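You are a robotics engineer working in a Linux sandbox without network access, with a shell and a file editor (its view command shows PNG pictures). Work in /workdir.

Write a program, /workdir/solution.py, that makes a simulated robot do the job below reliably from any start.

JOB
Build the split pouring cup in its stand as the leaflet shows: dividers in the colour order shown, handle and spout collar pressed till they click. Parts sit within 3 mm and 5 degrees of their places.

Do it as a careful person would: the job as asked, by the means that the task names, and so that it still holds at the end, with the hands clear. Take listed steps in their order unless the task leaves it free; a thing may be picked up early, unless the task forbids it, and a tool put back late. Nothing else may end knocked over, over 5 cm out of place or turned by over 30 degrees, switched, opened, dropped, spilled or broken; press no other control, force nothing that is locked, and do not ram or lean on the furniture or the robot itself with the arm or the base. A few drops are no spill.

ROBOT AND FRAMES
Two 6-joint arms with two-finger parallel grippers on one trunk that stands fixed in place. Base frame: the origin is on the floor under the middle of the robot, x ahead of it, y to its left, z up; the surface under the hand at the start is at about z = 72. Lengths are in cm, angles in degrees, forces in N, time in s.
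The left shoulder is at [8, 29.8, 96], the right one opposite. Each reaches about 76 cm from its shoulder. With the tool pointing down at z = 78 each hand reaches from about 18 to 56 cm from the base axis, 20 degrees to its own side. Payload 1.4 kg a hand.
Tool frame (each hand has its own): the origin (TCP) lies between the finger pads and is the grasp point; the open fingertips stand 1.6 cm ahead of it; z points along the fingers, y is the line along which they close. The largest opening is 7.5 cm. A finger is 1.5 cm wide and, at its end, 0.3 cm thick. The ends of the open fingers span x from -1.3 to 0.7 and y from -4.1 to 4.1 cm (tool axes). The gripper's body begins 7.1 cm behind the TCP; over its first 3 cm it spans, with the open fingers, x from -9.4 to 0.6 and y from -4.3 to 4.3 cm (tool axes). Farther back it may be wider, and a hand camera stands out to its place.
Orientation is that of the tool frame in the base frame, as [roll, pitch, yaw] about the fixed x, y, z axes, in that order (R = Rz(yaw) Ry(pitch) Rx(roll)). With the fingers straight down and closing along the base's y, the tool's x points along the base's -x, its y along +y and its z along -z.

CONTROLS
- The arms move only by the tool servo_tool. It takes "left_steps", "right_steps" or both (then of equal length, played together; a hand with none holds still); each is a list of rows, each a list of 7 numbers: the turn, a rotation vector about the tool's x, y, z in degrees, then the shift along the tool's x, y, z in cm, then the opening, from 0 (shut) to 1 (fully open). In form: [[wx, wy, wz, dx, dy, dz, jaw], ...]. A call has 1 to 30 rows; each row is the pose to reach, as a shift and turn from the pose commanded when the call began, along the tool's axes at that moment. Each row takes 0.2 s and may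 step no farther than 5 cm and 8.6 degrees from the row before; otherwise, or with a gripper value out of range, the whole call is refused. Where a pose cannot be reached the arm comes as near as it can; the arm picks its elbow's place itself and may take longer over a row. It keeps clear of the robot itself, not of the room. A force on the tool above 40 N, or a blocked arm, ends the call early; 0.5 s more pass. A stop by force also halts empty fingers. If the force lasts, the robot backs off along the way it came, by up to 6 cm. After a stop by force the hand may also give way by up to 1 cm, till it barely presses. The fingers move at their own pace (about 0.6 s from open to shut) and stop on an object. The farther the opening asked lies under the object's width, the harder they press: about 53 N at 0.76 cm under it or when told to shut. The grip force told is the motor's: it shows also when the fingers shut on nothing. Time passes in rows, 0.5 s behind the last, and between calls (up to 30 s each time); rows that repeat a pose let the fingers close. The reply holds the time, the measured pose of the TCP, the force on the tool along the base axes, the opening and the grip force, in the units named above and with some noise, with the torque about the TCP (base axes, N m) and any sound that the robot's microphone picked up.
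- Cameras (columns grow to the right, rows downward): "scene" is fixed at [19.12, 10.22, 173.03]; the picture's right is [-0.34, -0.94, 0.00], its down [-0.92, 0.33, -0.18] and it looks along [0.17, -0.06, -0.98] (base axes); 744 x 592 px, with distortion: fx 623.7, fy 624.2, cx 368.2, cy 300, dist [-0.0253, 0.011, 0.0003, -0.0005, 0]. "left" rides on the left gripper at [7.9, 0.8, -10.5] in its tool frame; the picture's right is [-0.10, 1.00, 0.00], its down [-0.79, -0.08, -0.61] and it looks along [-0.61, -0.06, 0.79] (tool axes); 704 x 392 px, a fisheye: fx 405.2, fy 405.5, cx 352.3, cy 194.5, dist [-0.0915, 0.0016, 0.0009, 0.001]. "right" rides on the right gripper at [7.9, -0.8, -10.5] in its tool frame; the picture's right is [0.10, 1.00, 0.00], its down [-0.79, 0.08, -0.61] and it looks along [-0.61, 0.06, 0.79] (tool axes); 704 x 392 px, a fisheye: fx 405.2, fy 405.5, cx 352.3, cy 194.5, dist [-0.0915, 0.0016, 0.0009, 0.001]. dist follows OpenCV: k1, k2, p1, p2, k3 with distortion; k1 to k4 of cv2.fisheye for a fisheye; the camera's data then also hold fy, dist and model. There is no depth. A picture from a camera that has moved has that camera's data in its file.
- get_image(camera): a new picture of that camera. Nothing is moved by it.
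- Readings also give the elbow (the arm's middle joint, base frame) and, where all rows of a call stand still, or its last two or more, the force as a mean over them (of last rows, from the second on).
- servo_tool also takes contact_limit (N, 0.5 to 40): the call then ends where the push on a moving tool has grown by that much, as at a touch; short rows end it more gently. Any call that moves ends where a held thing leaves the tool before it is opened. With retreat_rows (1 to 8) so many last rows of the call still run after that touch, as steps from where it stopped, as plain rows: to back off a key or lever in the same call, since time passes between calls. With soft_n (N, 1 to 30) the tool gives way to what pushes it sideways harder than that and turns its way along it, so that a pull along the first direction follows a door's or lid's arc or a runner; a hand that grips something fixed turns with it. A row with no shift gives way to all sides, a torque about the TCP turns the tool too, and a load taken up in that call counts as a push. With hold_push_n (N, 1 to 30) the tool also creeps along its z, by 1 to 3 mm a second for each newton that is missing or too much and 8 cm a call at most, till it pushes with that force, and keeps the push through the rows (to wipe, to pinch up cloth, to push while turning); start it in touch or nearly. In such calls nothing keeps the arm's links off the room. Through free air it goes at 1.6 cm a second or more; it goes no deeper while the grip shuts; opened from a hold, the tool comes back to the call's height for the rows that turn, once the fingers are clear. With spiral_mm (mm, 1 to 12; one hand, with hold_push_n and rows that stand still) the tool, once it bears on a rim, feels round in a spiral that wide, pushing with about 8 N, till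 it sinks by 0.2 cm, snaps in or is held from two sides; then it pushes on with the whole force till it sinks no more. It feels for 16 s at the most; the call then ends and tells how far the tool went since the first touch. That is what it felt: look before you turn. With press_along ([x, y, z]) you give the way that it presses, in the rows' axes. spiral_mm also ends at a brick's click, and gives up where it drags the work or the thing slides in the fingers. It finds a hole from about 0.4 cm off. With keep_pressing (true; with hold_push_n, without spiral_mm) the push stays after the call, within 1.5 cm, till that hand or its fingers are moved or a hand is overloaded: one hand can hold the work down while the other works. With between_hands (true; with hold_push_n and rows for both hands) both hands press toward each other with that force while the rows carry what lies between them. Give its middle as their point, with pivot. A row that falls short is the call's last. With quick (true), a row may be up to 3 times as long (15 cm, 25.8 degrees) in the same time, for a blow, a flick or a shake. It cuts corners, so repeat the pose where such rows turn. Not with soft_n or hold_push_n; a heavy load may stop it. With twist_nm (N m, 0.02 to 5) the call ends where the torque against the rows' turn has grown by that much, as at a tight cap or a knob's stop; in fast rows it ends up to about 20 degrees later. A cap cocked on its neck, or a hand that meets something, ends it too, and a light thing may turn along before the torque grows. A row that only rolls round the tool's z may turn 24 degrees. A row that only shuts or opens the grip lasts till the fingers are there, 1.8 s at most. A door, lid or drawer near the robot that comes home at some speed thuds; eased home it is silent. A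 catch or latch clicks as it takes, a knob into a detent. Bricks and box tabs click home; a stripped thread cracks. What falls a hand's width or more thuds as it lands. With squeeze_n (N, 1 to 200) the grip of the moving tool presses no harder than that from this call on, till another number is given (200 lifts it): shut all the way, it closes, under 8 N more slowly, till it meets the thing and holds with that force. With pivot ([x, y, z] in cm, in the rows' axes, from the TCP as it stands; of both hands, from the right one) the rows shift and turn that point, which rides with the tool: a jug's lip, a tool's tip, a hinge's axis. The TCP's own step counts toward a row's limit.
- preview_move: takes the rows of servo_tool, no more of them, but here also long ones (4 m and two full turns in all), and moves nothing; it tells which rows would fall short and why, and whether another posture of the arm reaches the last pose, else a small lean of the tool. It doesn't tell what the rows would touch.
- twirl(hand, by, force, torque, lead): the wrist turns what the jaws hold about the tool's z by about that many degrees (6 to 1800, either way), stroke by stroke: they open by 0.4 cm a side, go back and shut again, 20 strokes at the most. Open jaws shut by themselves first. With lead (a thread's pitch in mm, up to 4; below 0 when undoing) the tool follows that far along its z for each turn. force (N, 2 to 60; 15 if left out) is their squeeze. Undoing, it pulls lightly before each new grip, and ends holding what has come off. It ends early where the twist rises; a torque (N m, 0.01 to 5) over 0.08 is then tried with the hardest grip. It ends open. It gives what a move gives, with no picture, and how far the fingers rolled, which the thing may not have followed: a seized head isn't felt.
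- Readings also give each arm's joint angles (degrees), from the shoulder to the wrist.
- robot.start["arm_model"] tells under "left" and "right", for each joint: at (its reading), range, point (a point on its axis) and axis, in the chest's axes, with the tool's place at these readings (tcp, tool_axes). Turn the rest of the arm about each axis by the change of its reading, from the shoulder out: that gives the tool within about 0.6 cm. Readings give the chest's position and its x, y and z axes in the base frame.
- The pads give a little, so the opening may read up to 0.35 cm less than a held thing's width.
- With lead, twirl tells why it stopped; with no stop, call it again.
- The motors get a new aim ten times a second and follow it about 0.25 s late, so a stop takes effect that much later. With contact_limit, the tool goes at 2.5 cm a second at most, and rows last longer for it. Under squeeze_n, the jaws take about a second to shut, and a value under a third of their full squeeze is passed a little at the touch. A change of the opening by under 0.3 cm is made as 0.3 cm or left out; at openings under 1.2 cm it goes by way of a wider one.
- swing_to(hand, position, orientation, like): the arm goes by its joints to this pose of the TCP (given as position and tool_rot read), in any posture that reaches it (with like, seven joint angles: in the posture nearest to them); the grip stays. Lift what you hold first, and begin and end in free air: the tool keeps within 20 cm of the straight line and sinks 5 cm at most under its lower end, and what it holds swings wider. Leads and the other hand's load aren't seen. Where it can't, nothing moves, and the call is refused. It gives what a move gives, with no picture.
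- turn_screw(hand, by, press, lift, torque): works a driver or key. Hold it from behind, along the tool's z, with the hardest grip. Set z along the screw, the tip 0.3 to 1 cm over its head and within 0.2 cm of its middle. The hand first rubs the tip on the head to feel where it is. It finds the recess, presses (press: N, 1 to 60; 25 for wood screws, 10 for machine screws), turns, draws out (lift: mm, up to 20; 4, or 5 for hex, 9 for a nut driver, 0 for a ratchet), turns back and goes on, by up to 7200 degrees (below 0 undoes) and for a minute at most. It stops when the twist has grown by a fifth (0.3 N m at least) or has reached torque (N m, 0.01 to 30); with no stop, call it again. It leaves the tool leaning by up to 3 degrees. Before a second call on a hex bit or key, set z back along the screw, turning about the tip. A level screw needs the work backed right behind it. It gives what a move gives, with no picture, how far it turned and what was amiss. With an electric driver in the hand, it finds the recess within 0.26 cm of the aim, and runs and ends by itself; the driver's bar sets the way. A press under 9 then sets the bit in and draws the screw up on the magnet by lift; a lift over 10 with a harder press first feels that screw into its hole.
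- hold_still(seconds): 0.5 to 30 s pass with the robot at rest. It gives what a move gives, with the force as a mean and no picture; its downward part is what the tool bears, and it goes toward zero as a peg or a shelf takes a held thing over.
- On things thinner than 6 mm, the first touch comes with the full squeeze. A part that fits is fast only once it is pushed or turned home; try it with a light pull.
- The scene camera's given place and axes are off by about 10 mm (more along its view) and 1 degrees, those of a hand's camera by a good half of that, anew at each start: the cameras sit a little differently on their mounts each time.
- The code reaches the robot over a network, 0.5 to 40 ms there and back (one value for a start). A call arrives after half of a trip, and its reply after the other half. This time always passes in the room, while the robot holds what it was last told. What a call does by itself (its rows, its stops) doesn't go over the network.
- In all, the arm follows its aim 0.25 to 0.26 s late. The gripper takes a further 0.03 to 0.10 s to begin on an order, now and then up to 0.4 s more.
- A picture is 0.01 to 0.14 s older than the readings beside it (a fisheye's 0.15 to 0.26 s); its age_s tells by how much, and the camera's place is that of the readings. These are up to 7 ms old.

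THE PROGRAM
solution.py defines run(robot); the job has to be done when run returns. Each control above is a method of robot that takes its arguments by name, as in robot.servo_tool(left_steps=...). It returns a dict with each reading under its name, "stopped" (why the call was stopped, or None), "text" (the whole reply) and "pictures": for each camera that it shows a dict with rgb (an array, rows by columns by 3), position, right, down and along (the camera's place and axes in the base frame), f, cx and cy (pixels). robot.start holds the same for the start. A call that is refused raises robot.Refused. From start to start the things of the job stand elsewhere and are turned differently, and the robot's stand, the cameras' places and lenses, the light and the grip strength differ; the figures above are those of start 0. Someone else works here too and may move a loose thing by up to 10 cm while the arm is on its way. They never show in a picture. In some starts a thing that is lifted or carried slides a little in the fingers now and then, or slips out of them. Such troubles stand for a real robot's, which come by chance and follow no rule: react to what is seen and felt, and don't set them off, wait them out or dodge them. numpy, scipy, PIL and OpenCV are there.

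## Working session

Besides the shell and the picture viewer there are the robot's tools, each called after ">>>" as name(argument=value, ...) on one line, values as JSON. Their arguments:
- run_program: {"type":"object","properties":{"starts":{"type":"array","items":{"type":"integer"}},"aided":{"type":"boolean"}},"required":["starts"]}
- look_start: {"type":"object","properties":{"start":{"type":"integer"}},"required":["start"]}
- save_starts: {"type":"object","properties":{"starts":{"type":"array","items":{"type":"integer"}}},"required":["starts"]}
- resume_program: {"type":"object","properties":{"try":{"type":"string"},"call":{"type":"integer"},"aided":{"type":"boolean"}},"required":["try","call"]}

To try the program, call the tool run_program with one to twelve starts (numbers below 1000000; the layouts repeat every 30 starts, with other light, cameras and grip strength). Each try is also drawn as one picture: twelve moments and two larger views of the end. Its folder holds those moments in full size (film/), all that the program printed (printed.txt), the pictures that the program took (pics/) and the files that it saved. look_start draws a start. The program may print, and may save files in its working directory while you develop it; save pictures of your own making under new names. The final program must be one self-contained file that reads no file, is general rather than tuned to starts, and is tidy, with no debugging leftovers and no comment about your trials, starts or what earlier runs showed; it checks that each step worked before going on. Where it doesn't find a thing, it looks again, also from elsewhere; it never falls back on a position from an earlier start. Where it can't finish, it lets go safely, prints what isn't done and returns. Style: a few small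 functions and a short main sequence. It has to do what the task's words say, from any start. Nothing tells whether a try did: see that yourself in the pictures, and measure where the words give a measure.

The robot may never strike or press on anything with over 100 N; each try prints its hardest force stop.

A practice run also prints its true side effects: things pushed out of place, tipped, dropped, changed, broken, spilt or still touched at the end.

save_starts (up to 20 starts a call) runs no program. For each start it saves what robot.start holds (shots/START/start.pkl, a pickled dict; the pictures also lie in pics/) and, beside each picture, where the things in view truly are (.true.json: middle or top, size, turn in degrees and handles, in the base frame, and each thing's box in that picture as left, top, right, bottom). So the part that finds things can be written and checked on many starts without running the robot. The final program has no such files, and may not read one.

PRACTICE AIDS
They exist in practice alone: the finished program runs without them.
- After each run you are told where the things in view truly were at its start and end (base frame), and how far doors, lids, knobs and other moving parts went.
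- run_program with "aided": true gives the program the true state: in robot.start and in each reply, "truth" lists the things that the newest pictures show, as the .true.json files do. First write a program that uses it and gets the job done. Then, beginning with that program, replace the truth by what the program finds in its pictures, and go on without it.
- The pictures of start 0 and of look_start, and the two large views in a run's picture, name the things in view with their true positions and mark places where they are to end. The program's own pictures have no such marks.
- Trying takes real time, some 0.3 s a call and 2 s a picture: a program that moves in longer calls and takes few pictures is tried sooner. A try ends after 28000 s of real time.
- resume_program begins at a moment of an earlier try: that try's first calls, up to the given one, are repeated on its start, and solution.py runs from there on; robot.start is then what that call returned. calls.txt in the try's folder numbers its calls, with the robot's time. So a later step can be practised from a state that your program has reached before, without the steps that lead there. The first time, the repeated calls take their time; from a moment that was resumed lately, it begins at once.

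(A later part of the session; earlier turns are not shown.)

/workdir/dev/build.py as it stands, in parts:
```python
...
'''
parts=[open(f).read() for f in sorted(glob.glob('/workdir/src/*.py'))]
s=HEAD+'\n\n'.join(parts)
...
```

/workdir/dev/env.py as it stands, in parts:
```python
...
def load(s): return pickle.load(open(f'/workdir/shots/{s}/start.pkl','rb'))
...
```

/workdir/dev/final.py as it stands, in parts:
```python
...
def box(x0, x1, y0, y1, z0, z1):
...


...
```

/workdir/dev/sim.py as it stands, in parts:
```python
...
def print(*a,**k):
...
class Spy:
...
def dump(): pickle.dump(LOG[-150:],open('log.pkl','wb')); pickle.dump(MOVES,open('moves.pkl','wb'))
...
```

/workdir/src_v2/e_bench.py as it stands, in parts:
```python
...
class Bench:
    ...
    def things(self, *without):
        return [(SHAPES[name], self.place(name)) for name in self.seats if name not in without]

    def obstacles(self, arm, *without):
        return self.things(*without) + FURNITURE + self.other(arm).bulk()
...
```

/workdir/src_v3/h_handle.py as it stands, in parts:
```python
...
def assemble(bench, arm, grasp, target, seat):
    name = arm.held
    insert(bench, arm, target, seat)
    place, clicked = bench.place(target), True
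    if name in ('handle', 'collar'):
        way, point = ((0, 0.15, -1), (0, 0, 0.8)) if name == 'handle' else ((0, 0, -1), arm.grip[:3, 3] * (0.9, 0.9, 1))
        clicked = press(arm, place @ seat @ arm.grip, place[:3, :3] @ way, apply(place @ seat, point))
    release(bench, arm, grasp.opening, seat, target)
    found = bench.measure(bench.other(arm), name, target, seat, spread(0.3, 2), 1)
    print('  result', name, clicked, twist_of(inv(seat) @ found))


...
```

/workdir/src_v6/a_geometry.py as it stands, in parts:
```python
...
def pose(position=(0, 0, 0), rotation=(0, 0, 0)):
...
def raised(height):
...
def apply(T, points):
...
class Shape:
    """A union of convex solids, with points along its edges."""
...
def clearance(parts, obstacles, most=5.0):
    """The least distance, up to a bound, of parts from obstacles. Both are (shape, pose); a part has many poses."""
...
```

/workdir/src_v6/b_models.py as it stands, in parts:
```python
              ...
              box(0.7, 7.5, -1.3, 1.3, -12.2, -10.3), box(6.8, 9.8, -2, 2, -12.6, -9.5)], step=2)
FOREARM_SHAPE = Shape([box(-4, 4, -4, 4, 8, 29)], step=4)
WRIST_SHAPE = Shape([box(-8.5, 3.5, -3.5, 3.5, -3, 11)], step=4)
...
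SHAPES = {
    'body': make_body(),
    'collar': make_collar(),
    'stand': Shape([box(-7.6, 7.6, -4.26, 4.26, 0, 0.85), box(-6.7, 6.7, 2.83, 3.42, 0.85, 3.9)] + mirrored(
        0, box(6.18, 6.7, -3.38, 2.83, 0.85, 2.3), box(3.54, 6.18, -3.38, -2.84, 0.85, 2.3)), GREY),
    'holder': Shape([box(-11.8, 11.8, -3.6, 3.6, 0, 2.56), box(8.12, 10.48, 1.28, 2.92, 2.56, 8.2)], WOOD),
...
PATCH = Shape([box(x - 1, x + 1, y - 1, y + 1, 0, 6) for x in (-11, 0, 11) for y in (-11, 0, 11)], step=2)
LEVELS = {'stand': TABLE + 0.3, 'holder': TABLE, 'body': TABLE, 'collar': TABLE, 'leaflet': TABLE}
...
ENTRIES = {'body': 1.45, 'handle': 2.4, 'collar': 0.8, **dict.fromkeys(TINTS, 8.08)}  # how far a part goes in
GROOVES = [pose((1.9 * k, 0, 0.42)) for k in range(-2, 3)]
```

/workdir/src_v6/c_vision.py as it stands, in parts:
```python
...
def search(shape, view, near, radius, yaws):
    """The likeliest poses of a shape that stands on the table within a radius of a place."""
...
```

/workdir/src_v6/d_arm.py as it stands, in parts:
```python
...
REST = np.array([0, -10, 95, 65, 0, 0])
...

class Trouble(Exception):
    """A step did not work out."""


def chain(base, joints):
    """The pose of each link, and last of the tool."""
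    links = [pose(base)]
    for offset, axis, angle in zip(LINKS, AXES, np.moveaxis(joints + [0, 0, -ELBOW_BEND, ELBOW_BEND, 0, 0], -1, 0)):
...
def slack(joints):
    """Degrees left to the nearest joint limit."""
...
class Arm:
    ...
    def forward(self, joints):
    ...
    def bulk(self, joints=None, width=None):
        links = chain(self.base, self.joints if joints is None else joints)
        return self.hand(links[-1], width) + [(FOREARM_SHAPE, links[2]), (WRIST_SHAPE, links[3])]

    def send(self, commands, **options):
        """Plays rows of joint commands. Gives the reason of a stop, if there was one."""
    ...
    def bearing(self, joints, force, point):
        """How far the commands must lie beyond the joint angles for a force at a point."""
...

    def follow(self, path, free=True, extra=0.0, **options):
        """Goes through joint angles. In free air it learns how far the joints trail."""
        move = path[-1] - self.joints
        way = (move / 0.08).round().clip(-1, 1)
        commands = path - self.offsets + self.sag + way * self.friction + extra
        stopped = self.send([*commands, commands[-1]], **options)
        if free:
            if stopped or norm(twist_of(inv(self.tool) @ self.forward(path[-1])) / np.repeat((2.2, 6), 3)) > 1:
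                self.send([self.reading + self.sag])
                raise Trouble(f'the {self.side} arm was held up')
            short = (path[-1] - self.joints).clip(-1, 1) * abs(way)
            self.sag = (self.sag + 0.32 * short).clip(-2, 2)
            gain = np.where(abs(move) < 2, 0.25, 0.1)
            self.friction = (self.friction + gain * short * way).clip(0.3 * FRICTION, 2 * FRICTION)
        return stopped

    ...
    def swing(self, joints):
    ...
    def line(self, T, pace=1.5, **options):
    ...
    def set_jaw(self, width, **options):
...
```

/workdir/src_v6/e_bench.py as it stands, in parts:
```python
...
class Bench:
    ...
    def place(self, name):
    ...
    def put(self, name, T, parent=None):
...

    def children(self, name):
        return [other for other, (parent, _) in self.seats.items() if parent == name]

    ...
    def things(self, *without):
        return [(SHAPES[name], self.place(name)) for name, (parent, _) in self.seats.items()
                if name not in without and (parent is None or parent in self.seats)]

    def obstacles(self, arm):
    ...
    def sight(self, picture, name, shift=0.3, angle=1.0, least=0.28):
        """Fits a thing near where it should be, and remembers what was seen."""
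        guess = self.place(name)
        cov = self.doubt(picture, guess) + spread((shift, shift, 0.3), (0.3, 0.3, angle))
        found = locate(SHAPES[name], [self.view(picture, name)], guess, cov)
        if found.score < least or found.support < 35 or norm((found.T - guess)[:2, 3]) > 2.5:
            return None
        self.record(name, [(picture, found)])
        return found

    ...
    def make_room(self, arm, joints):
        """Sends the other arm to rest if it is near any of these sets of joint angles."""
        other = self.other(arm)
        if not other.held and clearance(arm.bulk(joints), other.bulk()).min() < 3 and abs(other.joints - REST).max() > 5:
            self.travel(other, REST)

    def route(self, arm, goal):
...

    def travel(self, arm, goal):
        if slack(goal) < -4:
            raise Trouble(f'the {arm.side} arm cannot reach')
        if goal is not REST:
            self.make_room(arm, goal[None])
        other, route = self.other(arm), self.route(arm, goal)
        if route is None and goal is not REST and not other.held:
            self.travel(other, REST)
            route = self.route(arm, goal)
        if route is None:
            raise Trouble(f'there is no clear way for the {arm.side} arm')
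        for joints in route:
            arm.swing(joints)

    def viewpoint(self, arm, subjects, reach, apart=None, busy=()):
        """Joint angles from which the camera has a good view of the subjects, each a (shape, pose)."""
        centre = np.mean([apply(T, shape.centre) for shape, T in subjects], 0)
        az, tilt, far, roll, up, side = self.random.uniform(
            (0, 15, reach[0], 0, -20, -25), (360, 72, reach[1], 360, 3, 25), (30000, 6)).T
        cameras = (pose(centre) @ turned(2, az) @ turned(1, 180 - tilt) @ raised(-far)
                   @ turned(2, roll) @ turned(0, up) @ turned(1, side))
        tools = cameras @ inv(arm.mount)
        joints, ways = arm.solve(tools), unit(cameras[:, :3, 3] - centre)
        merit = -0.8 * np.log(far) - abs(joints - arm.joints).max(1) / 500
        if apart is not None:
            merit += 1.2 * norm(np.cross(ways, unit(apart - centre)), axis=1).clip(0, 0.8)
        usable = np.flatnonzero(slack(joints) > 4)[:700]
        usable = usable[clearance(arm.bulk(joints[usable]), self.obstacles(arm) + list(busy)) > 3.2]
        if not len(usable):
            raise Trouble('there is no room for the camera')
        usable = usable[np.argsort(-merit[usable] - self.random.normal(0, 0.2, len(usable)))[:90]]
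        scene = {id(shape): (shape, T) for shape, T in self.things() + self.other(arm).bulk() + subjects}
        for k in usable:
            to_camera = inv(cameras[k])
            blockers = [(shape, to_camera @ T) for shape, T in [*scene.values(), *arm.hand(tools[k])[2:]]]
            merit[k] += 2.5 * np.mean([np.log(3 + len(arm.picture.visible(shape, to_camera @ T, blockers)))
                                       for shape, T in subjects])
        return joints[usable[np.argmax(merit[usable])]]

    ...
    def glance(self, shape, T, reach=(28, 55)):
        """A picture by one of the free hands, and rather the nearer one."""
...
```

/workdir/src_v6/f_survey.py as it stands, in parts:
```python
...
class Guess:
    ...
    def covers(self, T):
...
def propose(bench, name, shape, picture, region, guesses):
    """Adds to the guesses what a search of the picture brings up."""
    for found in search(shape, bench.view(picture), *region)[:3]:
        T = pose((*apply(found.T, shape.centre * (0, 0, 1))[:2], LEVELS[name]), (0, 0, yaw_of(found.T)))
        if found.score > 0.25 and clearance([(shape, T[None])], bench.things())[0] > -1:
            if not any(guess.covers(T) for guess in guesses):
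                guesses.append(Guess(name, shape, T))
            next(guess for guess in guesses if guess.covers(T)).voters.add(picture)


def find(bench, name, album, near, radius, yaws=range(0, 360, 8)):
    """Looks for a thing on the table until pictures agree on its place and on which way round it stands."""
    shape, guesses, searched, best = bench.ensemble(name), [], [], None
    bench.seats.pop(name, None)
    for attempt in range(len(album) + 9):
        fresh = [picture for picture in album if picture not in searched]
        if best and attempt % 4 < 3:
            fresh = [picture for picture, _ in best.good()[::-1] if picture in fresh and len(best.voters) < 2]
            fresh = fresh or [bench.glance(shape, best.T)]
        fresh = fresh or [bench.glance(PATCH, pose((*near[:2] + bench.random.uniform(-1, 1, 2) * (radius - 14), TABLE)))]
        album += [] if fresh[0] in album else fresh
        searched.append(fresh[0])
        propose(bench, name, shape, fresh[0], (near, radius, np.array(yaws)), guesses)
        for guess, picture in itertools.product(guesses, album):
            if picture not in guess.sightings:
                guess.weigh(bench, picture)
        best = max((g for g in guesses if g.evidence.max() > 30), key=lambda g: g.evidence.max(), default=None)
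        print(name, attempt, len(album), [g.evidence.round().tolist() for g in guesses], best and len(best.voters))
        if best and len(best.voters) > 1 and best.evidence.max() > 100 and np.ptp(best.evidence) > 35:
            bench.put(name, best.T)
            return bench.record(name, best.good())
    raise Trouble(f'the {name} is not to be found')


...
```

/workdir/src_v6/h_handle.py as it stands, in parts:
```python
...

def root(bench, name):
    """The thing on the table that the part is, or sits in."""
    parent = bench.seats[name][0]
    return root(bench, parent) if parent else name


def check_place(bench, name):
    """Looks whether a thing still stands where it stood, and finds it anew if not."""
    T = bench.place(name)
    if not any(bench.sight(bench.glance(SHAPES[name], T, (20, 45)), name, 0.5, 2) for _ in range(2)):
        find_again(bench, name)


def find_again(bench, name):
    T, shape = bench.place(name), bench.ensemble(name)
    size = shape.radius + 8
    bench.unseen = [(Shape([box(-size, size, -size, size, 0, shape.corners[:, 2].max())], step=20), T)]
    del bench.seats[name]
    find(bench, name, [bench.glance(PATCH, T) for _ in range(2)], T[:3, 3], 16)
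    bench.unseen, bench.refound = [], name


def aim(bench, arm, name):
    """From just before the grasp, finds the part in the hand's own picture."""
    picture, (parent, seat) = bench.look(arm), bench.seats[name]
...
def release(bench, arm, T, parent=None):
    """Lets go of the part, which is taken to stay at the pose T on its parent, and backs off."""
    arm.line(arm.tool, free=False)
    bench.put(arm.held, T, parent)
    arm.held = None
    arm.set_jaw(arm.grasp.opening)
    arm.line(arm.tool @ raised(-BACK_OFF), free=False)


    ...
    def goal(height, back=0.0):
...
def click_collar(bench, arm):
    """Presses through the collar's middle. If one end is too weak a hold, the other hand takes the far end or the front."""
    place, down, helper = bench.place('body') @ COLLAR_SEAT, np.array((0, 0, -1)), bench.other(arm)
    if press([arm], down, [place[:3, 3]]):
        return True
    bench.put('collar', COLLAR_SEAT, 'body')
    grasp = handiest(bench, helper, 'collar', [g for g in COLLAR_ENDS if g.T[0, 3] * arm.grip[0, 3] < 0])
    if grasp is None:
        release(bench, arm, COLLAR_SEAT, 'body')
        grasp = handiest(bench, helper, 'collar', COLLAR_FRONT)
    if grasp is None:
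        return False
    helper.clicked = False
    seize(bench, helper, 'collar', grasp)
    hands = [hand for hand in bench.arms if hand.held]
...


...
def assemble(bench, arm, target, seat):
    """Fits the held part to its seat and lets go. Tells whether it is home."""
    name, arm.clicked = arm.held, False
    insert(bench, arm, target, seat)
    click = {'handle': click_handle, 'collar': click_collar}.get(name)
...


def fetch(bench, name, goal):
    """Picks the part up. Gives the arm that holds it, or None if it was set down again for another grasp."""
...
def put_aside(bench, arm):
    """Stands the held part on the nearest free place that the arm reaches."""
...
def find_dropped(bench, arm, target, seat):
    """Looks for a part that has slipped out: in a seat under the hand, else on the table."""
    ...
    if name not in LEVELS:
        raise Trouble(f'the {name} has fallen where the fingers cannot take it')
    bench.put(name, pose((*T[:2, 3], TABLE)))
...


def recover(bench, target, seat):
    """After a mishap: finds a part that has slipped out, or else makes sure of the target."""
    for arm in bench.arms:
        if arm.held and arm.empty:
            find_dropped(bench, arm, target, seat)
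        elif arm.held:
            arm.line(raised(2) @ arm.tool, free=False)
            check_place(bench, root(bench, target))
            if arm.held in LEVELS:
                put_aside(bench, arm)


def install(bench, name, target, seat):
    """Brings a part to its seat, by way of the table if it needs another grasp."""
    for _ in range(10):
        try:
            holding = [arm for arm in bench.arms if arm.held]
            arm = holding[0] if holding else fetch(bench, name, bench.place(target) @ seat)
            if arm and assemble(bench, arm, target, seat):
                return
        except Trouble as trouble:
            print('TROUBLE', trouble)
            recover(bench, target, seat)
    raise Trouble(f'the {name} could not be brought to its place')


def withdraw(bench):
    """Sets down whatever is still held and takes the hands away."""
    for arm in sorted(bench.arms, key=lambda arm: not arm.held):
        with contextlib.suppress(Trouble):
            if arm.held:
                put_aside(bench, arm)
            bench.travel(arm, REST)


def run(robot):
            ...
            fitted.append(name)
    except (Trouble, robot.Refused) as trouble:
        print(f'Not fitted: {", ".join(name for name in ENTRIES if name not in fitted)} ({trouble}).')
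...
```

```bash
cd /workdir; python - <<'E'
import re
def sub(f,a,b,n=1):
    p='/workdir/src/'+f; s=open(p).read(); assert s.count(a)>=1,(f,a); assert n==0 or s.count(a)==n,(f,a,s.count(a)); open(p,'w').write(s.replace(a,b))
# upper arm, load
sub('b_models.py',"FOREARM_SHAPE = ","UPPER_ARM_SHAPE = Shape([box(-4.5, 4.5, -4.5, 4.5, 8, 30)], step=4)\nFOREARM_SHAPE = ")
sub('b_models.py',"GROOVES = ","WEIGHTS = {'body': 1.3, 'collar': 0.25}  # N\nGROOVES = ")
sub('d_arm.py',"[(FOREARM_SHAPE, links[2]), (WRIST_SHAPE, links[3])]","list(zip((UPPER_ARM_SHAPE, FOREARM_SHAPE, WRIST_SHAPE), links[1:]))")
sub('d_arm.py',"""        commands = path - self.offsets + self.sag + way * self.friction + extra
""","""        commands = path - self.offsets + self.sag + way * self.friction + self.load(path) + extra
""")
sub('d_arm.py',"""    def follow(self""","""    def load(self, path):
        \"\"\"The same for the weight of the held part, along a path.\"\"\"
        if self.held not in WEIGHTS:
            return 0
        centres = apply(self.forward(path) @ inv(self.grip), [SHAPES[self.held].centre])[:, 0]
        return np.array([self.bearing(joints, (0, 0, WEIGHTS[self.held]), at) for joints, at in zip(path, centres)])

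    def follow(self""")
sub('d_arm.py',"""class Trouble(Exception):
    \"\"\"A step did not work out.\"\"\"
""","""class Trouble(Exception):
    \"\"\"A step did not work out.\"\"\"


class Failure(Exception):
    \"\"\"The job cannot be finished.\"\"\"
""")
# bench
sub('e_bench.py',"""        return [(SHAPES[name], self.place(name)) for name, (parent, _) in self.seats.items()
                if name not in without and (parent is None or parent in self.seats)]
""","""        return [(SHAPES[name], self.place(name)) for name in self.seats
                if name not in without and self.root(name) in self.seats]
""")
sub('e_bench.py',"""    def children(self""","""    def root(self, name):
        \"\"\"The thing on the table that the part is, or sits in.\"\"\"
        parent = self.seats.get(name, [None])[0]
        return self.root(parent) if parent else name

    def children(self""")
sub('e_bench.py',"found.support < 35 or","found.support < 10 / least or")
sub('e_bench.py',"""        if found.score < least or""","""        if found.score < max(least, 0.42 * (name == 'body')) or""")
sub('e_bench.py',"""        if not other.held and clearance(arm.bulk(joints), other.bulk()).min() < 3 and abs(other.joints - REST).max() > 5:
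            self.travel(other, REST)
""","""        if not other.held and clearance(arm.bulk(joints), other.bulk()).min() < 3 and not self.go(other, REST):
            self.go(arm, REST)
            self.go(other, REST)
""")
s=open('/workdir/src/e_bench.py').read(); a=s.index("    def travel("); b=s.index("    def viewpoint(")
open('/workdir/src/e_bench.py','w').write(s[:a]+'''    def go(self, arm, goal):
        """Moves the arm to these joint angles if there is a clear way, and tells whether there was."""
        route = self.route(arm, goal)
        for joints in [] if route is None else route:
            arm.swing(joints)
        return route is not None

    def travel(self, arm, goal):
        """Like go, but the other arm has to give way if need be."""
        if slack(goal) < -4:
            raise Trouble(f'the {arm.side} arm cannot reach')
        self.make_room(arm, goal[None])
        other = self.other(arm)
        if not (self.go(arm, goal) or not other.held and self.go(other, REST) and self.go(arm, goal)):
            raise Trouble(f'there is no clear way for the {arm.side} arm')

'''+s[b:])
# survey
sub('f_survey.py',"""            next(guess for guess in guesses if guess.covers(T)).voters.add(picture)
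""","""            for guess in guesses:
                guess.voters |= {picture} if guess.covers(T) else set()
""")
sub('f_survey.py',"if best and len(best.voters) > 1 and best","if best and (len(best.voters) > 1 or attempt > 5) and best")
sub('f_survey.py',"    bench.seats.pop(name, None)\n","")
# handling
s=open('/workdir/src/h_handle.py').read(); a=s.index("def root("); b=s.index("def check_place(")
s=s[:a]+s[b:]; s=re.sub(r"root\(bench, (\w+)\)",r"bench.root(\1)",s); open('/workdir/src/h_handle.py','w').write(s)
sub('h_handle.py',"""    del bench.seats[name]
    find(bench, name, [bench.glance(PATCH, T) for _ in range(2)], T[:3, 3], 16)
    bench.unseen, bench.refound = [], name
""","""    del bench.seats[name]
    try:
        find(bench, name, [bench.glance(PATCH, T) for _ in range(2)], T[:3, 3], 16)
    finally:
        bench.seats.setdefault(name, (None, T))
        bench.unseen, bench.refound = [], name
""")
sub('h_handle.py',"""    arm.line(arm.tool, free=False)
    bench.put(arm.held, T, parent)
    arm.held = None
""","""    bench.put(arm.held, T, parent)
    arm.held = None
    arm.line(arm.tool, free=False)
""")
sub('h_handle.py',"raise Trouble(f'the {name} has fallen","raise Failure(f'the {name} has fallen")
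s=open('/workdir/src/h_handle.py').read(); a=s.index("def recover("); b=s.index("def withdraw(")
open('/workdir/src/h_handle.py','w').write(s[:a]+'''def recover(bench, target, seat):
    """After a mishap: finds a part that has slipped out, leaves one that is in its seat, or makes sure of the target."""
    for arm in bench.arms:
        if arm.held and (arm.held in bench.seats or arm.clicked):
            release(bench, arm, seat, target)
        elif arm.held and arm.empty:
            find_dropped(bench, arm, target, seat)
        elif arm.held:
            arm.line(raised(2) @ arm.tool, free=False)
            check_place(bench, bench.root(target))
            if arm.held in LEVELS:
                put_aside(bench, arm)


def install(bench, name, target, seat):
    """Brings a part to its seat, by way of the table if it needs another grasp."""
    for arm in bench.arms:
        arm.clicked = False
    for _ in range(14):
        try:
            holding = [arm for arm in bench.arms if arm.held]
            arm = holding[0] if holding else fetch(bench, name, bench.place(target) @ seat)
            if arm and assemble(bench, arm, target, seat):
                return
        except Trouble as trouble:
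            print('TROUBLE', trouble)
            with contextlib.suppress(Trouble):
                recover(bench, target, seat)
            if any(arm.clicked for arm in bench.arms):
                return
    raise Failure(f'the {name} could not be brought to its place')


'''+s[b:])
sub('h_handle.py',"except (Trouble, robot.Refused)","except (Trouble, Failure, robot.Refused)")
sub('h_handle.py',"    name, arm.clicked = arm.held, False\n","    name = arm.held\n")
sub('h_handle.py',"    helper.clicked = False\n","")
E
python dev/build.py; grep -h "heard" runs/04[67]_*/log.txt | sed 's/<[0-9]*>//' | sort | uniq -c
```

```text
1416 lines; longest 131
     31     heard: snap
```

```bash
cd /workdir; cat > dev/x_fric.py <<'E'
exec(open('/workdir/dev/sim.py').read())
VAR=[0]; REC=[]
def follow(self,path,free=True,extra=0.0,**options):
    move=path[-1]-self.joints; v=VAR[0]
    way=(move/0.08).round().clip(-1,1)
    if v==0: comp=way*self.friction
    else: comp=way*np.where(abs(move)<2,SMALL,BIG)
    commands=path-self.offsets+self.sag+comp+extra
    rows=[*commands,commands[-1]]
    if v==2:
        c=path[-1]-self.offsets+self.sag+extra; s=np.where(move<0,-1,1)
        rows=[*commands]+[c+s*BIG*k for k in (1.3,-1.15,1.0,-0.8,0.5,0)]
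    if v==3:
        rows=[*commands]+[commands[-1]]*5
    self.send(rows)
    short=(path[-1]-self.joints).clip(-1,1)*(abs(way) if v!=2 else 1)
    if free:
        self.sag=(self.sag+0.32*short).clip(-2,2)
        if v==0: self.friction=(self.friction+np.where(abs(move)<2,.25,.1)*short*way).clip(.3*FRICTION,2*FRICTION)
    REC.append(dict(v=v,tag=TAG[0],goal=path[-1],after=self.joints,before=path[-1]-move,cmd=self.command,text=self.text))
SMALL=np.array([.14,.72,.42,.25,.22,.2]); BIG=np.array([.26,.72,.55,.47,.46,.36]); TAG=['']
Arm.follow=follow
def run(robot):
    arm=Arm(Spy(robot),'right'); arm.swing(REST); arm.set_jaw(1.); rnd=np.random.default_rng(1)
    for q in ([0,42,62,28,-5,0],[-8,48,45,40,-30,40],[-5,25,85,35,20,-30]):
        for v in range(4):
            VAR[0]=v; arm.sag=np.zeros(6); arm.friction=FRICTION.copy(); TAG[0]='big'
            arm.swing(np.array(q)+[0,-12,10,5,5,5]); arm.swing(np.array(q,float)); T=arm.forward(np.array(q,float)); out=[]
            for k in range(14):
                TAG[0]='settle'
                if k%4==2: T=T@pose(rnd.normal(0,.4,3),rnd.normal(0,.5,3))
                arm.line(T); out.append(norm((arm.tool-T)[:3,3]))
            for k in range(6):
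                TAG[0]='down'; T=raised(-.9)@T; arm.line(T,free=False); out.append(norm((arm.tool-T)[:3,3]))
            builtins.print(v,np.array(out).round(2),'settle %.2f down %.2f'%(np.mean(out[2:14]),np.mean(out[14:])))
    pickle.dump(REC,open('rec.pkl','wb'))
E
cp dev/x_fric.py solution.py
```

```text
(no output)
```

>>> run_program(starts=[141])

```text
start 141: the program ran to its end; ended at 410 s after 266 calls; force stops 0; side effects: none; picture: runs/048_start141/film.png
truly, at the start (base frame, cm): split cup body middle [64.5, 1.3, 76.2], turned 122.0 degrees; blue divider middle [47.2, 7.2, 77.5], turned -135.0 degrees; yellow divider middle [42.1, 2.2, 77.5], turned -135.0 degrees; purple divider middle [39.6, -0.4, 77.5], turned -135.0 degrees; teal divider middle [49.8, 9.8, 77.5], turned -135.0 degrees; red divider middle [44.7, 4.7, 77.5], turned -135.0 degrees; cup handle middle [36.3, -3.7, 78.1], turned -135.0 degrees; spout collar middle [60.6, 23.6, 73.4], turned 108.0 degrees; divider holder middle [42.8, 2.9, 76.1], turned -135.0 degrees; cup stand middle [52.7, -11.7, 74.1], turned -135.0 degrees; yellow painting t-shirt middle [22.2, -44.1, 72.2], its own corners (two of the hem, then the upper outer ends) [[26.8, -72.3, 72.2], [50.3, -48.7, 72.2], [31.9, -18.1, 72.3], [-3.8, -53.8, 72.3]], the middle of its top edge [7.8, -29.8, 72.2], 100% lying open
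truly, at the end (base frame, cm): split cup body middle [64.5, 1.3, 76.2], turned 122.0 degrees; blue divider middle [47.2, 7.2, 77.5], turned -135.0 degrees; yellow divider middle [42.1, 2.2, 77.5], turned -135.0 degrees; purple divider middle [39.6, -0.4, 77.5], turned -135.0 degrees; teal divider middle [49.8, 9.8, 77.5], turned -135.0 degrees; red divider middle [44.7, 4.7, 77.5], turned -135.0 degrees; cup handle middle [36.3, -3.7, 78.1], turned -135.0 degrees; spout collar middle [60.6, 23.6, 73.4], turned 108.0 degrees; cup stand middle [52.7, -11.7, 74.1], turned -135.0 degrees; divider holder middle [42.8, 2.9, 76.1], turned -135.0 degrees; split cup leaflet middle [82.1, -15.1, 85.3], turned -135.0 degrees; yellow painting t-shirt middle [22.2, -44.1, 72.2], its own corners (two of the hem, then the upper outer ends) [[26.8, -72.3, 72.2], [50.3, -48.7, 72.2], [31.9, -18.1, 72.3], [-3.8, -53.8, 72.3]], the middle of its top edge [7.8, -29.8, 72.2], 100% lying open
0 [1.12 0.95 0.85 0.55 0.24 0.23 0.22 0.42 0.41 0.38 0.99 0.68 0.28 0.28 0.36 1.16 1.44 1.5  1.39 1.89] settle 0.46 down 1.29
1 [0.2  0.1  0.08 0.34 0.21 0.09 0.1  0.14 0.13 0.1  0.88 0.3  0.09 0.18 0.18 0.12 0.19 0.31 0.27 0.3 ] settle 0.22 down 0.23
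2 [0.08 0.14 0.22 0.18 0.25 0.46 0.09 0.12 0.11 0.2  0.09 0.31 0.15 0.48 0.07 0.17 0.29 0.39 0.15 0.46] settle 0.22 down 0.25
3 [0.19 0.25 0.27 0.21 0.13 0.12 0.18 0.25 0.11 0.11 0.35 0.13 0.11 0.04 0.52 0.21 0.38 0.19 0.24 0.14] settle 0.17 down 0.28
0 [0.66 0.62 0.87 0.89 0.86 0.82 1.05 1.06 1.07 1.08 0.8  0.72 0.71 0.7  1.31 2.05 2.83 3.63 4.42 5.21] settle 0.89 down 3.24
1 [0.72 0.7  0.68 0.57 0.55 0.54 0.18 0.2  0.19 0.18 0.54 0.53 0.54 0.53 1.36 2.06 2.84 3.65 4.47 5.25] settle 0.44 down 3.27
2 [0.78 0.76 0.63 0.59 0.57 0.59 0.41 0.33 0.13 0.29 1.63 1.27 0.72 0.6  0.4  0.43 0.49 0.34 0.43 0.34] settle 0.65 down 0.41
3 [1.19 1.17 1.17 1.16 1.11 1.15 1.22 1.25 1.22 1.13 0.89 0.94 0.91 0.79 1.12 1.39 1.91 2.63 2.92 3.68] settle 1.08 down 2.28
0 [0.21 0.13 0.11 0.07 0.06 0.07 0.14 0.06 0.12 0.23 0.14 0.24 0.08 0.25 0.24 0.37 0.15 0.11 0.21 0.16] settle 0.13 down 0.21
1 [0.18 0.08 0.38 0.44 0.37 0.23 0.05 0.13 0.12 0.11 0.21 0.23 0.08 0.18 0.39 0.25 0.16 0.22 0.31 0.11] settle 0.21 down 0.24
2 [0.15 0.2  0.12 0.1  0.04 0.13 0.32 0.11 0.14 0.09 0.2  0.07 0.07 0.08 0.41 0.24 0.18 0.08 0.2  0.14] settle 0.12 down 0.21
3 [0.15 0.15 0.13 0.05 0.38 0.26 0.07 0.12 0.04 0.04 0.13 0.13 0.14 0.06 0.52 0.18 0.18 0.24 0.17 0.42] settle 0.13 down 0.28
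```

```bash
cd /workdir; python - <<'E'
exec(open('/workdir/dev/env.py').read())
import re
R=pickle.load(open('runs/048_start141/rec.pkl','rb'))
for r in R[25:45]:
    q=np.array(re.search(r'right.joint.*?\[(.*?)\]',r['text']).group(1).split(','),float)
    print(r['v'],r['tag'][:3],'move',r['goal']-r['before'],'cmd-aft',r['cmd']-r['after'],'short',r['goal']-r['after'],'q-mine',q[[0,1,3,4,5,6]]*[1,1,1,1,1,1]-r['after'])
E
sed -i 's/arm=Arm(Spy(robot),.right.)/arm=Arm(Spy(robot),"left")/; s/for q in (\[0,42,62,28,-5,0\],\[-8,48,45,40,-30,40\],\[-5,25,85,35,20,-30\])/for q in ([15,42,62,28,-5,0],[12,52,45,40,-30,40],[15,50,50,10,15,-30],[15,30,85,35,20,-30],[10,45,55,50,0,0])/' dev/x_fric.py; cp dev/x_fric.py solution.py
```

```text
1 set move [ 0.03  0.43 -0.47  0.37 -0.1  -0.35] cmd-aft [-0.06  1.26 -1.26  0.74 -0.23 -0.41] short [-0.    0.38 -0.37  0.31  0.05 -0.13] q-mine [ -0.    -0.02   0.03   0.01 100.05  -0.23]
1 set move [-0.    0.38 -0.37  0.31  0.05 -0.13] cmd-aft [-0.07  1.03 -0.9   0.3  -0.09 -0.37] short [-0.02  0.03  0.11 -0.23 -0.26 -0.06] q-mine [-0.02  0.03  0.01  0.07 99.54 -0.06]
1 set move [-0.23  1.29 -2.97  2.22  0.03 -0.47] cmd-aft [-0.25  1.04 -1.22  0.96 -0.09 -0.25] short [-0.06  0.03 -0.12  0.28  0.05  0.09] q-mine [-0.05 -0.03  0.06  0.03 99.45  1.  ]
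1 set move [-0.06  0.03 -0.12  0.28  0.05  0.09] cmd-aft [-0.24  0.35 -0.52  0.31  0.14  0.09] short [-0.02  0.05  0.49 -0.24  0.05 -0.  ] q-mine [-0.01 -0.01 -0.03  0.   99.45  0.82]
1 set move [-0.02  0.05  0.49 -0.24  0.05 -0.  ] cmd-aft [-0.17  1.03 -0.51  0.56  0.09 -0.07] short [-0.08  0.01 -0.5   0.59 -0.01  0.04] q-mine [-0.07 -0.05 -0.02  0.04 99.29  0.86]
1 set move [-0.08  0.01 -0.5   0.59 -0.01  0.04] cmd-aft [-0.27  0.32 -1.16  0.68 -0.01  0.05] short [-0.05  0.02 -0.15  0.02  0.11  0.15] q-mine [-0.04 -0.04  0.03 -0.04 99.62  1.07]
1 set move [-0.97  2.36 -6.27  3.87  1.    0.66] cmd-aft [-0.42  0.92 -1.13  0.91  0.57  0.36] short [-0.18 -0.1   0.06  0.03  0.47  0.27] q-mine [ 0.05 -0.1   0.16 -0.08 98.59  0.37]
1 set move [-0.18 -0.1   0.06  0.03  0.47  0.27] cmd-aft [-0.25 -0.52  0.11 -0.1   0.43  0.08] short [ 0.05 -0.07  0.31 -0.53  0.18 -0.1 ] q-mine [-0.02 -0.07  0.11 -0.03 97.99 -0.39]
1 set move [ 0.05 -0.07  0.31 -0.53  0.18 -0.1 ] cmd-aft [-0.08 -0.44  0.17 -0.33  0.52 -0.13] short [-0.08  0.03  0.27 -0.5   0.22  0.12] q-mine [ 0.05  0.03 -0.03  0.09 98.03  0.03]
1 set move [-0.08  0.03  0.27 -0.5   0.22  0.12] cmd-aft [-0.27  0.25  0.17 -0.15  0.39  0.03] short [ 0.03 -0.01  0.19 -0.17  0.02 -0.15] q-mine [-0.04 -0.01 -0.01  0.03 97.63 -0.55]
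1 set move [-0.16 -2.02  4.66 -2.32 -0.87 -0.38] cmd-aft [-0.25 -1.21 -0.01 -0.23 -0.39 -0.24] short [ 0.05 -0.75 -0.18  0.03 -0.33  0.03] q-mine [-0.03 -0.04  0.05 -0.02 98.77  0.36]
1 set move [ 0.05 -0.75 -0.18  0.03 -0.33  0.03] cmd-aft [-0.01 -1.18 -0.51  0.05 -0.35  0.01] short [-0.01 -0.48  0.34 -0.17 -0.19  0.07] q-mine [ 0.01 -0.16  0.17 -0.12 99.01  0.4 ]
1 set move [-0.01 -0.48  0.34 -0.17 -0.19  0.07] cmd-aft [-0.2  -0.94  0.01  0.23 -0.05  0.17] short [-0.06 -0.08 -0.08  0.26  0.17  0.03] q-mine [ 0.06 -0.07 -0.05  0.11 99.77  0.36]
1 set move [-0.06 -0.08 -0.08  0.26  0.17  0.03] cmd-aft [-0.26 -0.7  -0.79  0.59  0.26 -0.01] short [ 0.03  0.18 -0.01  0.03 -0.01  0.04] q-mine [ 0.04 -0.01  0.11 -0.02 99.39  0.37]
1 dow move [ 0.03  0.09  2.19 -2.08 -0.01  0.04] cmd-aft [-0.2   0.64 -0.26  0.38  0.02 -0.02] short [-0.06  0.02 -0.45  0.53 -0.02  0.03] q-mine [ 0.06  0.02 -0.12  0.09 99.48  0.36]
1 dow move [-0.06  0.03  1.57 -1.51 -0.02  0.03] cmd-aft [-0.26 -0.16  0.17 -0.29  0.14 -0.  ] short [ 0.02 -0.06  0.11 -0.35  0.09  0.05] q-mine [ 0.04 -0.06  0.11 -0.06 99.59  0.38]
1 dow move [ 0.02  0.05  1.98 -2.33  0.09  0.05] cmd-aft [-0.27  0.54  0.05 -0.37  0.4   0.23] short [-0.13 -0.08 -0.01 -0.22  0.13  0.08] q-mine [-0.01 -0.09  0.12 -0.05 99.63  0.42]
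1 dow move [-0.13  0.11  1.72 -2.13  0.13  0.08] cmd-aft [-0.24  0.65  0.57 -0.5   0.35  0.19] short [ 0.04  0.04  0.51 -0.34  0.08  0.03] q-mine [-0.05 -0.06  0.    0.04 99.58  0.37]
1 dow move [ 0.04  0.3   2.11 -2.21  0.08  0.03] cmd-aft [-0.27  0.81  0.3  -0.26  0.4   0.03] short [-0.14  0.19  0.11 -0.1   0.13  0.08] q-mine [-0.02 -0.07 -0.    0.05 99.63  0.42]
1 dow move [-0.14  0.52  1.59 -1.92  0.13  0.08] cmd-aft [-0.24  0.87  0.16 -0.1   0.35  0.18] short [ 0.04  0.26  0.1  -0.16  0.08  0.03] q-mine [-0.04 -0.03  0.01  0.01 99.48  0.37]
```

>>> run_program(starts=[141])

```text
start 141: the program ran to its end; ended at 660 s after 442 calls; force stops 0; side effects: none; picture: runs/049_start141/film.png
truly, at the start (base frame, cm): split cup body middle [64.5, 1.3, 76.2], turned 122.0 degrees; blue divider middle [47.2, 7.2, 77.5], turned -135.0 degrees; yellow divider middle [42.1, 2.2, 77.5], turned -135.0 degrees; purple divider middle [39.6, -0.4, 77.5], turned -135.0 degrees; teal divider middle [49.8, 9.8, 77.5], turned -135.0 degrees; red divider middle [44.7, 4.7, 77.5], turned -135.0 degrees; cup handle middle [36.3, -3.7, 78.1], turned -135.0 degrees; spout collar middle [60.6, 23.6, 73.4], turned 108.0 degrees; divider holder middle [42.8, 2.9, 76.1], turned -135.0 degrees; cup stand middle [52.7, -11.7, 74.1], turned -135.0 degrees; yellow painting t-shirt middle [22.2, -44.1, 72.2], its own corners (two of the hem, then the upper outer ends) [[26.8, -72.3, 72.2], [50.3, -48.7, 72.2], [31.9, -18.1, 72.3], [-3.8, -53.8, 72.3]], the middle of its top edge [7.8, -29.8, 72.2], 100% lying open
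truly, at the end (base frame, cm): split cup body middle [64.5, 1.3, 76.2], turned 122.0 degrees; blue divider middle [47.2, 7.2, 77.5], turned -135.0 degrees; yellow divider middle [42.1, 2.2, 77.5], turned -135.0 degrees; purple divider middle [39.6, -0.4, 77.5], turned -135.0 degrees; teal divider middle [49.8, 9.8, 77.5], turned -135.0 degrees; red divider middle [44.7, 4.7, 77.5], turned -135.0 degrees; cup handle middle [36.3, -3.7, 78.1], turned -135.0 degrees; spout collar middle [60.6, 23.6, 73.4], turned 108.0 degrees; cup stand middle [52.7, -11.7, 74.1], turned -135.0 degrees; divider holder middle [42.8, 2.9, 76.1], turned -135.0 degrees; yellow painting t-shirt middle [22.2, -44.1, 72.2], its own corners (two of the hem, then the upper outer ends) [[26.8, -72.3, 72.2], [50.3, -48.7, 72.2], [31.9, -18.1, 72.3], [-3.8, -53.8, 72.3]], the middle of its top edge [7.8, -29.8, 72.2], 100% lying open
32 0.46 0.44 0.14 0.27 0.13 0.06 0.1  0.42 0.49 0.18 0.37 0.11 0.14 0.15 0.17 0.07] settle 0.28 down 0.17
1 [0.15 0.13 0.13 0.14 0.16 0.07 0.21 0.13 0.16 0.17 0.26 0.16 0.08 0.07 0.15 0.01 0.27 0.18 0.18 0.27] settle 0.14 down 0.18
2 [0.16 0.16 0.06 0.1  0.05 0.09 0.07 0.17 0.03 0.27 0.15 0.17 0.11 0.17 0.05 0.3  0.06 0.22 0.28 0.09] settle 0.12 down 0.17
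3 [0.05 0.11 0.23 0.13 0.09 0.1  0.13 0.17 0.27 0.27 0.28 0.25 0.24 0.19 0.34 0.26 0.33 0.26 0.33 0.25] settle 0.20 down 0.29
0 [0.15 0.03 0.17 0.2  0.17 0.15 0.32 0.27 0.11 0.15 0.42 0.06 0.06 0.06 0.43 0.77 0.18 0.15 0.41 0.11] settle 0.18 down 0.34
1 [0.38 0.12 0.18 0.2  0.1  0.09 0.43 0.29 0.1  0.09 0.18 0.08 0.03 0.21 0.4  0.32 0.22 0.29 0.21 0.16] settle 0.17 down 0.27
2 [0.13 0.16 0.65 0.11 0.18 0.29 0.22 0.04 0.08 0.14 0.2  0.16 0.33 0.17 0.22 0.02 0.23 0.16 0.34 0.22] settle 0.21 down 0.20
3 [0.32 0.18 0.21 0.11 0.12 0.08 0.11 0.14 0.1  0.09 0.65 0.66 0.5  0.12 0.27 0.17 0.34 1.23 0.33 0.63] settle 0.24 down 0.49
0 [0.1  0.17 0.37 0.15 0.04 0.12 0.23 0.18 0.28 0.31 0.73 0.35 0.18 0.28 0.73 0.56 0.51 0.35 0.5  0.52] settle 0.27 down 0.53
1 [0.28 0.11 0.36 0.35 0.33 0.08 0.2  0.2  0.08 0.29 0.28 0.24 0.22 0.26 0.18 0.21 0.3  0.04 0.44 0.08] settle 0.24 down 0.21
2 [0.1  0.07 0.54 0.23 0.1  0.16 0.37 0.22 0.12 0.09 0.26 0.14 0.11 0.07 0.52 0.42 0.21 0.2  0.26 0.13] settle 0.20 down 0.29
3 [0.2  0.08 0.23 0.1  0.09 0.11 0.47 0.23 0.1  0.11 0.04 0.09 0.13 0.18 0.59 0.26 0.39 0.69 0.51 0.55] settle 0.16 down 0.50
0 [0.26 0.12 0.02 0.06 0.03 0.08 0.19 0.12 0.1  0.15 0.06 0.15 0.12 0.24 0.13 0.09 0.07 0.13 0.15 0.1 ] settle 0.11 down 0.11
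1 [0.04 0.07 0.23 0.15 0.06 0.14 0.06 0.09 0.13 0.04 0.08 0.06 0.04 0.03 0.09 0.08 0.08 0.03 0.03 0.08] settle 0.09 down 0.06
2 [0.23 0.12 0.19 0.32 0.09 0.22 0.16 0.11 0.1  0.11 0.22 0.05 0.04 0.09 0.35 0.19 0.14 0.24 0.18 0.22] settle 0.14 down 0.22
3 [0.26 0.18 0.1  0.08 0.03 0.11 0.17 0.13 0.18 0.15 0.39 0.12 0.14 0.16 0.16 0.17 0.06 0.14 0.11 0.28] settle 0.15 down 0.15
0 [0.12 0.12 0.32 0.29 0.16 0.17 0.2  0.13 0.09 0.08 0.09 0.24 0.1  0.15 0.51 0.3  0.41 0.19 0.29 0.26] settle 0.17 down 0.33
1 [0.22 0.13 0.44 0.19 0.08 0.28 0.17 0.02 0.12 0.06 0.38 0.14 0.25 0.09 0.54 0.32 0.09 0.11 0.53 0.2 ] settle 0.19 down 0.30
2 [0.13 0.09 0.11 0.09 0.17 0.11 0.13 0.18 0.05 0.12 0.12 0.26 0.33 0.05 0.28 0.18 0.13 0.1  0.21 0.05] settle 0.14 down 0.16
3 [0.09 0.05 0.09 0.16 0.12 0.15 0.14 0.14 0.13 0.23 0.21 0.16 0.1  0.23 0.35 0.29 0.2  0.18 0.44 0.31] settle 0.16 down 0.30
```

```bash
cd /workdir; python - <<'E'
s=open('dev/x_fric.py').read()
a=s.index("    if v==2:"); b=s.index("    self.send(rows)")
s=s[:a]+'''    if v>=2:
        n=(5,9,5)[v-2]
        if len(commands)<n:
            e=np.arange(1,n+1)/n; e=1-(1-e)**2 if v<4 else e
            rows=[*(self.command+e[:,None]*(commands[-1]-self.command)),commands[-1]]
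'''+s[b:]
s=s.replace("(abs(way) if v!=2 else 1)","abs(way)").replace("for v in range(4)","for v in range(1,5)")
s=s.replace("builtins.print(v,np.array(out).round(2),'settle","builtins.print(v,'max %.2f'%max(out),'settle")
open('dev/x_fric.py','w').write(s)
E
cp dev/x_fric.py solution.py; sed -n 1,25p solution.py
```

```text
exec(open('/workdir/dev/sim.py').read())
VAR=[0]; REC=[]
def follow(self,path,free=True,extra=0.0,**options):
    move=path[-1]-self.joints; v=VAR[0]
    way=(move/0.08).round().clip(-1,1)
    if v==0: comp=way*self.friction
    else: comp=way*np.where(abs(move)<2,SMALL,BIG)
    commands=path-self.offsets+self.sag+comp+extra
    rows=[*commands,commands[-1]]
    if v>=2:
        n=(5,9,5)[v-2]
        if len(commands)<n:
            e=np.arange(1,n+1)/n; e=1-(1-e)**2 if v<4 else e
            rows=[*(self.command+e[:,None]*(commands[-1]-self.command)),commands[-1]]
    self.send(rows)
    short=(path[-1]-self.joints).clip(-1,1)*abs(way)
    if free:
        self.sag=(self.sag+0.32*short).clip(-2,2)
        if v==0: self.friction=(self.friction+np.where(abs(move)<2,.25,.1)*short*way).clip(.3*FRICTION,2*FRICTION)
    REC.append(dict(v=v,tag=TAG[0],goal=path[-1],after=self.joints,before=path[-1]-move,cmd=self.command,text=self.text))
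SMALL=np.array([.14,.72,.42,.25,.22,.2]); BIG=np.array([.26,.72,.55,.47,.46,.36]); TAG=['']
Arm.follow=follow
def run(robot):
    arm=Arm(Spy(robot),"left"); arm.swing(REST); arm.set_jaw(1.); rnd=np.random.default_rng(1)
    for q in ([15,42,62,28,-5,0],[12,52,45,40,-30,40],[15,50,50,10,15,-30],[15,30,85,35,20,-30],[10,45,55,50,0,0]):
```

>>> run_program(starts=[141])

```text
start 141: the program ran to its end; ended at 786 s after 442 calls; force stops 0; side effects: none; picture: runs/050_start141/film.png
truly, at the start (base frame, cm): split cup body middle [64.5, 1.3, 76.2], turned 122.0 degrees; blue divider middle [47.2, 7.2, 77.5], turned -135.0 degrees; yellow divider middle [42.1, 2.2, 77.5], turned -135.0 degrees; purple divider middle [39.6, -0.4, 77.5], turned -135.0 degrees; teal divider middle [49.8, 9.8, 77.5], turned -135.0 degrees; red divider middle [44.7, 4.7, 77.5], turned -135.0 degrees; cup handle middle [36.3, -3.7, 78.1], turned -135.0 degrees; spout collar middle [60.6, 23.6, 73.4], turned 108.0 degrees; divider holder middle [42.8, 2.9, 76.1], turned -135.0 degrees; cup stand middle [52.7, -11.7, 74.1], turned -135.0 degrees; yellow painting t-shirt middle [22.2, -44.1, 72.2], its own corners (two of the hem, then the upper outer ends) [[26.8, -72.3, 72.2], [50.3, -48.7, 72.2], [31.9, -18.1, 72.3], [-3.8, -53.8, 72.3]], the middle of its top edge [7.8, -29.8, 72.2], 100% lying open
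truly, at the end (base frame, cm): split cup body middle [64.5, 1.3, 76.2], turned 122.0 degrees; blue divider middle [47.2, 7.2, 77.5], turned -135.0 degrees; yellow divider middle [42.1, 2.2, 77.5], turned -135.0 degrees; purple divider middle [39.6, -0.4, 77.5], turned -135.0 degrees; teal divider middle [49.8, 9.8, 77.5], turned -135.0 degrees; red divider middle [44.7, 4.7, 77.5], turned -135.0 degrees; cup handle middle [36.3, -3.7, 78.1], turned -135.0 degrees; spout collar middle [60.6, 23.6, 73.4], turned 108.0 degrees; cup stand middle [52.7, -11.7, 74.1], turned -135.0 degrees; divider holder middle [42.8, 2.9, 76.1], turned -135.0 degrees; yellow painting t-shirt middle [22.2, -44.1, 72.2], its own corners (two of the hem, then the upper outer ends) [[26.8, -72.3, 72.2], [50.3, -48.7, 72.2], [31.9, -18.1, 72.3], [-3.8, -53.8, 72.3]], the middle of its top edge [7.8, -29.8, 72.2], 100% lying open
1 max 0.70 settle 0.12 down 0.27
2 max 0.37 settle 0.12 down 0.16
3 max 0.39 settle 0.16 down 0.20
4 max 0.48 settle 0.16 down 0.25
1 max 0.80 settle 0.21 down 0.43
2 max 0.49 settle 0.16 down 0.17
3 max 0.32 settle 0.18 down 0.17
4 max 0.58 settle 0.19 down 0.32
1 max 0.70 settle 0.30 down 0.48
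2 max 0.27 settle 0.13 down 0.17
3 max 0.68 settle 0.23 down 0.19
4 max 0.70 settle 0.16 down 0.47
1 max 0.37 settle 0.10 down 0.11
2 max 0.24 settle 0.17 down 0.10
3 max 0.26 settle 0.14 down 0.07
4 max 0.48 settle 0.13 down 0.14
1 max 0.34 settle 0.10 down 0.20
2 max 0.48 settle 0.20 down 0.10
3 max 0.24 settle 0.13 down 0.15
4 max 0.37 settle 0.20 down 0.19
```

```bash
cd /workdir; python - <<'E'
exec(open('/workdir/dev/env.py').read())
R=[r for r in pickle.load(open('runs/050_start141/rec.pkl','rb')) if r['v'] in(2,3)]
G=lambda k:np.array([r[k] for r in R]); cmd,aft,bef,goal=G('cmd'),G('after'),G('before'),G('goal'); tr=cmd-aft; mv=aft-bef; want=goal-bef
for j in range(6):
    s=''
    for lo,hi in((.04,.15),(.15,.4),(.4,1),(1,3),(3,99)):
        p=(want[:,j]>lo)&(want[:,j]<hi); n=(-want[:,j]>lo)&(-want[:,j]<hi); sh=(goal-aft)[:,j]*np.sign(want[:,j])
        s+=' | n%3d short %5.2f sd %.2f'%((p|n).sum(),np.mean(sh[p|n]),np.std(sh[p|n]))
    print(j,s,'| still sd %.2f'%np.std((goal-aft)[abs(want[:,j])<.04,j]))
E
```

```text
0  | n 96 short -0.03 sd 0.06 | n 25 short  0.04 sd 0.08 | n 12 short  0.04 sd 0.13 | n  2 short  0.06 sd 0.14 | n  0 short   nan sd nan | still sd 0.06
1  | n 62 short -0.10 sd 0.18 | n 55 short  0.03 sd 0.22 | n 46 short  0.06 sd 0.22 | n 17 short  0.24 sd 0.38 | n 20 short  0.12 sd 0.29 | still sd 0.12
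2  | n 31 short -0.22 sd 0.26 | n 44 short -0.05 sd 0.32 | n 36 short -0.04 sd 0.50 | n 71 short  0.04 sd 0.41 | n 29 short  0.12 sd 0.59 | still sd 0.19
3  | n 29 short -0.10 sd 0.29 | n 44 short -0.06 sd 0.29 | n 35 short  0.11 sd 0.34 | n 76 short  0.15 sd 0.40 | n 22 short  0.22 sd 0.31 | still sd 0.21
4  | n102 short  0.01 sd 0.09 | n 38 short  0.06 sd 0.13 | n 15 short  0.12 sd 0.16 | n  3 short  0.34 sd 0.14 | n 20 short -0.01 sd 0.19 | still sd 0.07
5  | n 86 short -0.01 sd 0.10 | n 26 short  0.01 sd 0.09 | n 14 short  0.12 sd 0.18 | n  1 short -0.07 sd 0.00 | n 20 short  0.06 sd 0.14 | still sd 0.06
numpy/_core/fromnumeric.py:3860: RuntimeWarning: Mean of empty slice.
  return _methods._mean(a, axis=axis, dtype=dtype,
numpy/_core/_methods.py:144: RuntimeWarning: invalid value encountered in scalar divide
  ret = ret.dtype.type(ret / rcount)
numpy/_core/_methods.py:222: RuntimeWarning: Degrees of freedom <= 0 for slice
  ret = _var(a, axis=axis, dtype=dtype, out=out, ddof=ddof,
numpy/_core/_methods.py:180: RuntimeWarning: invalid value encountered in divide
  arrmean = um.true_divide(arrmean, div, out=arrmean,
numpy/_core/_methods.py:214: RuntimeWarning: invalid value encountered in scalar divide
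  ret = ret.dtype.type(ret / rcount)
```

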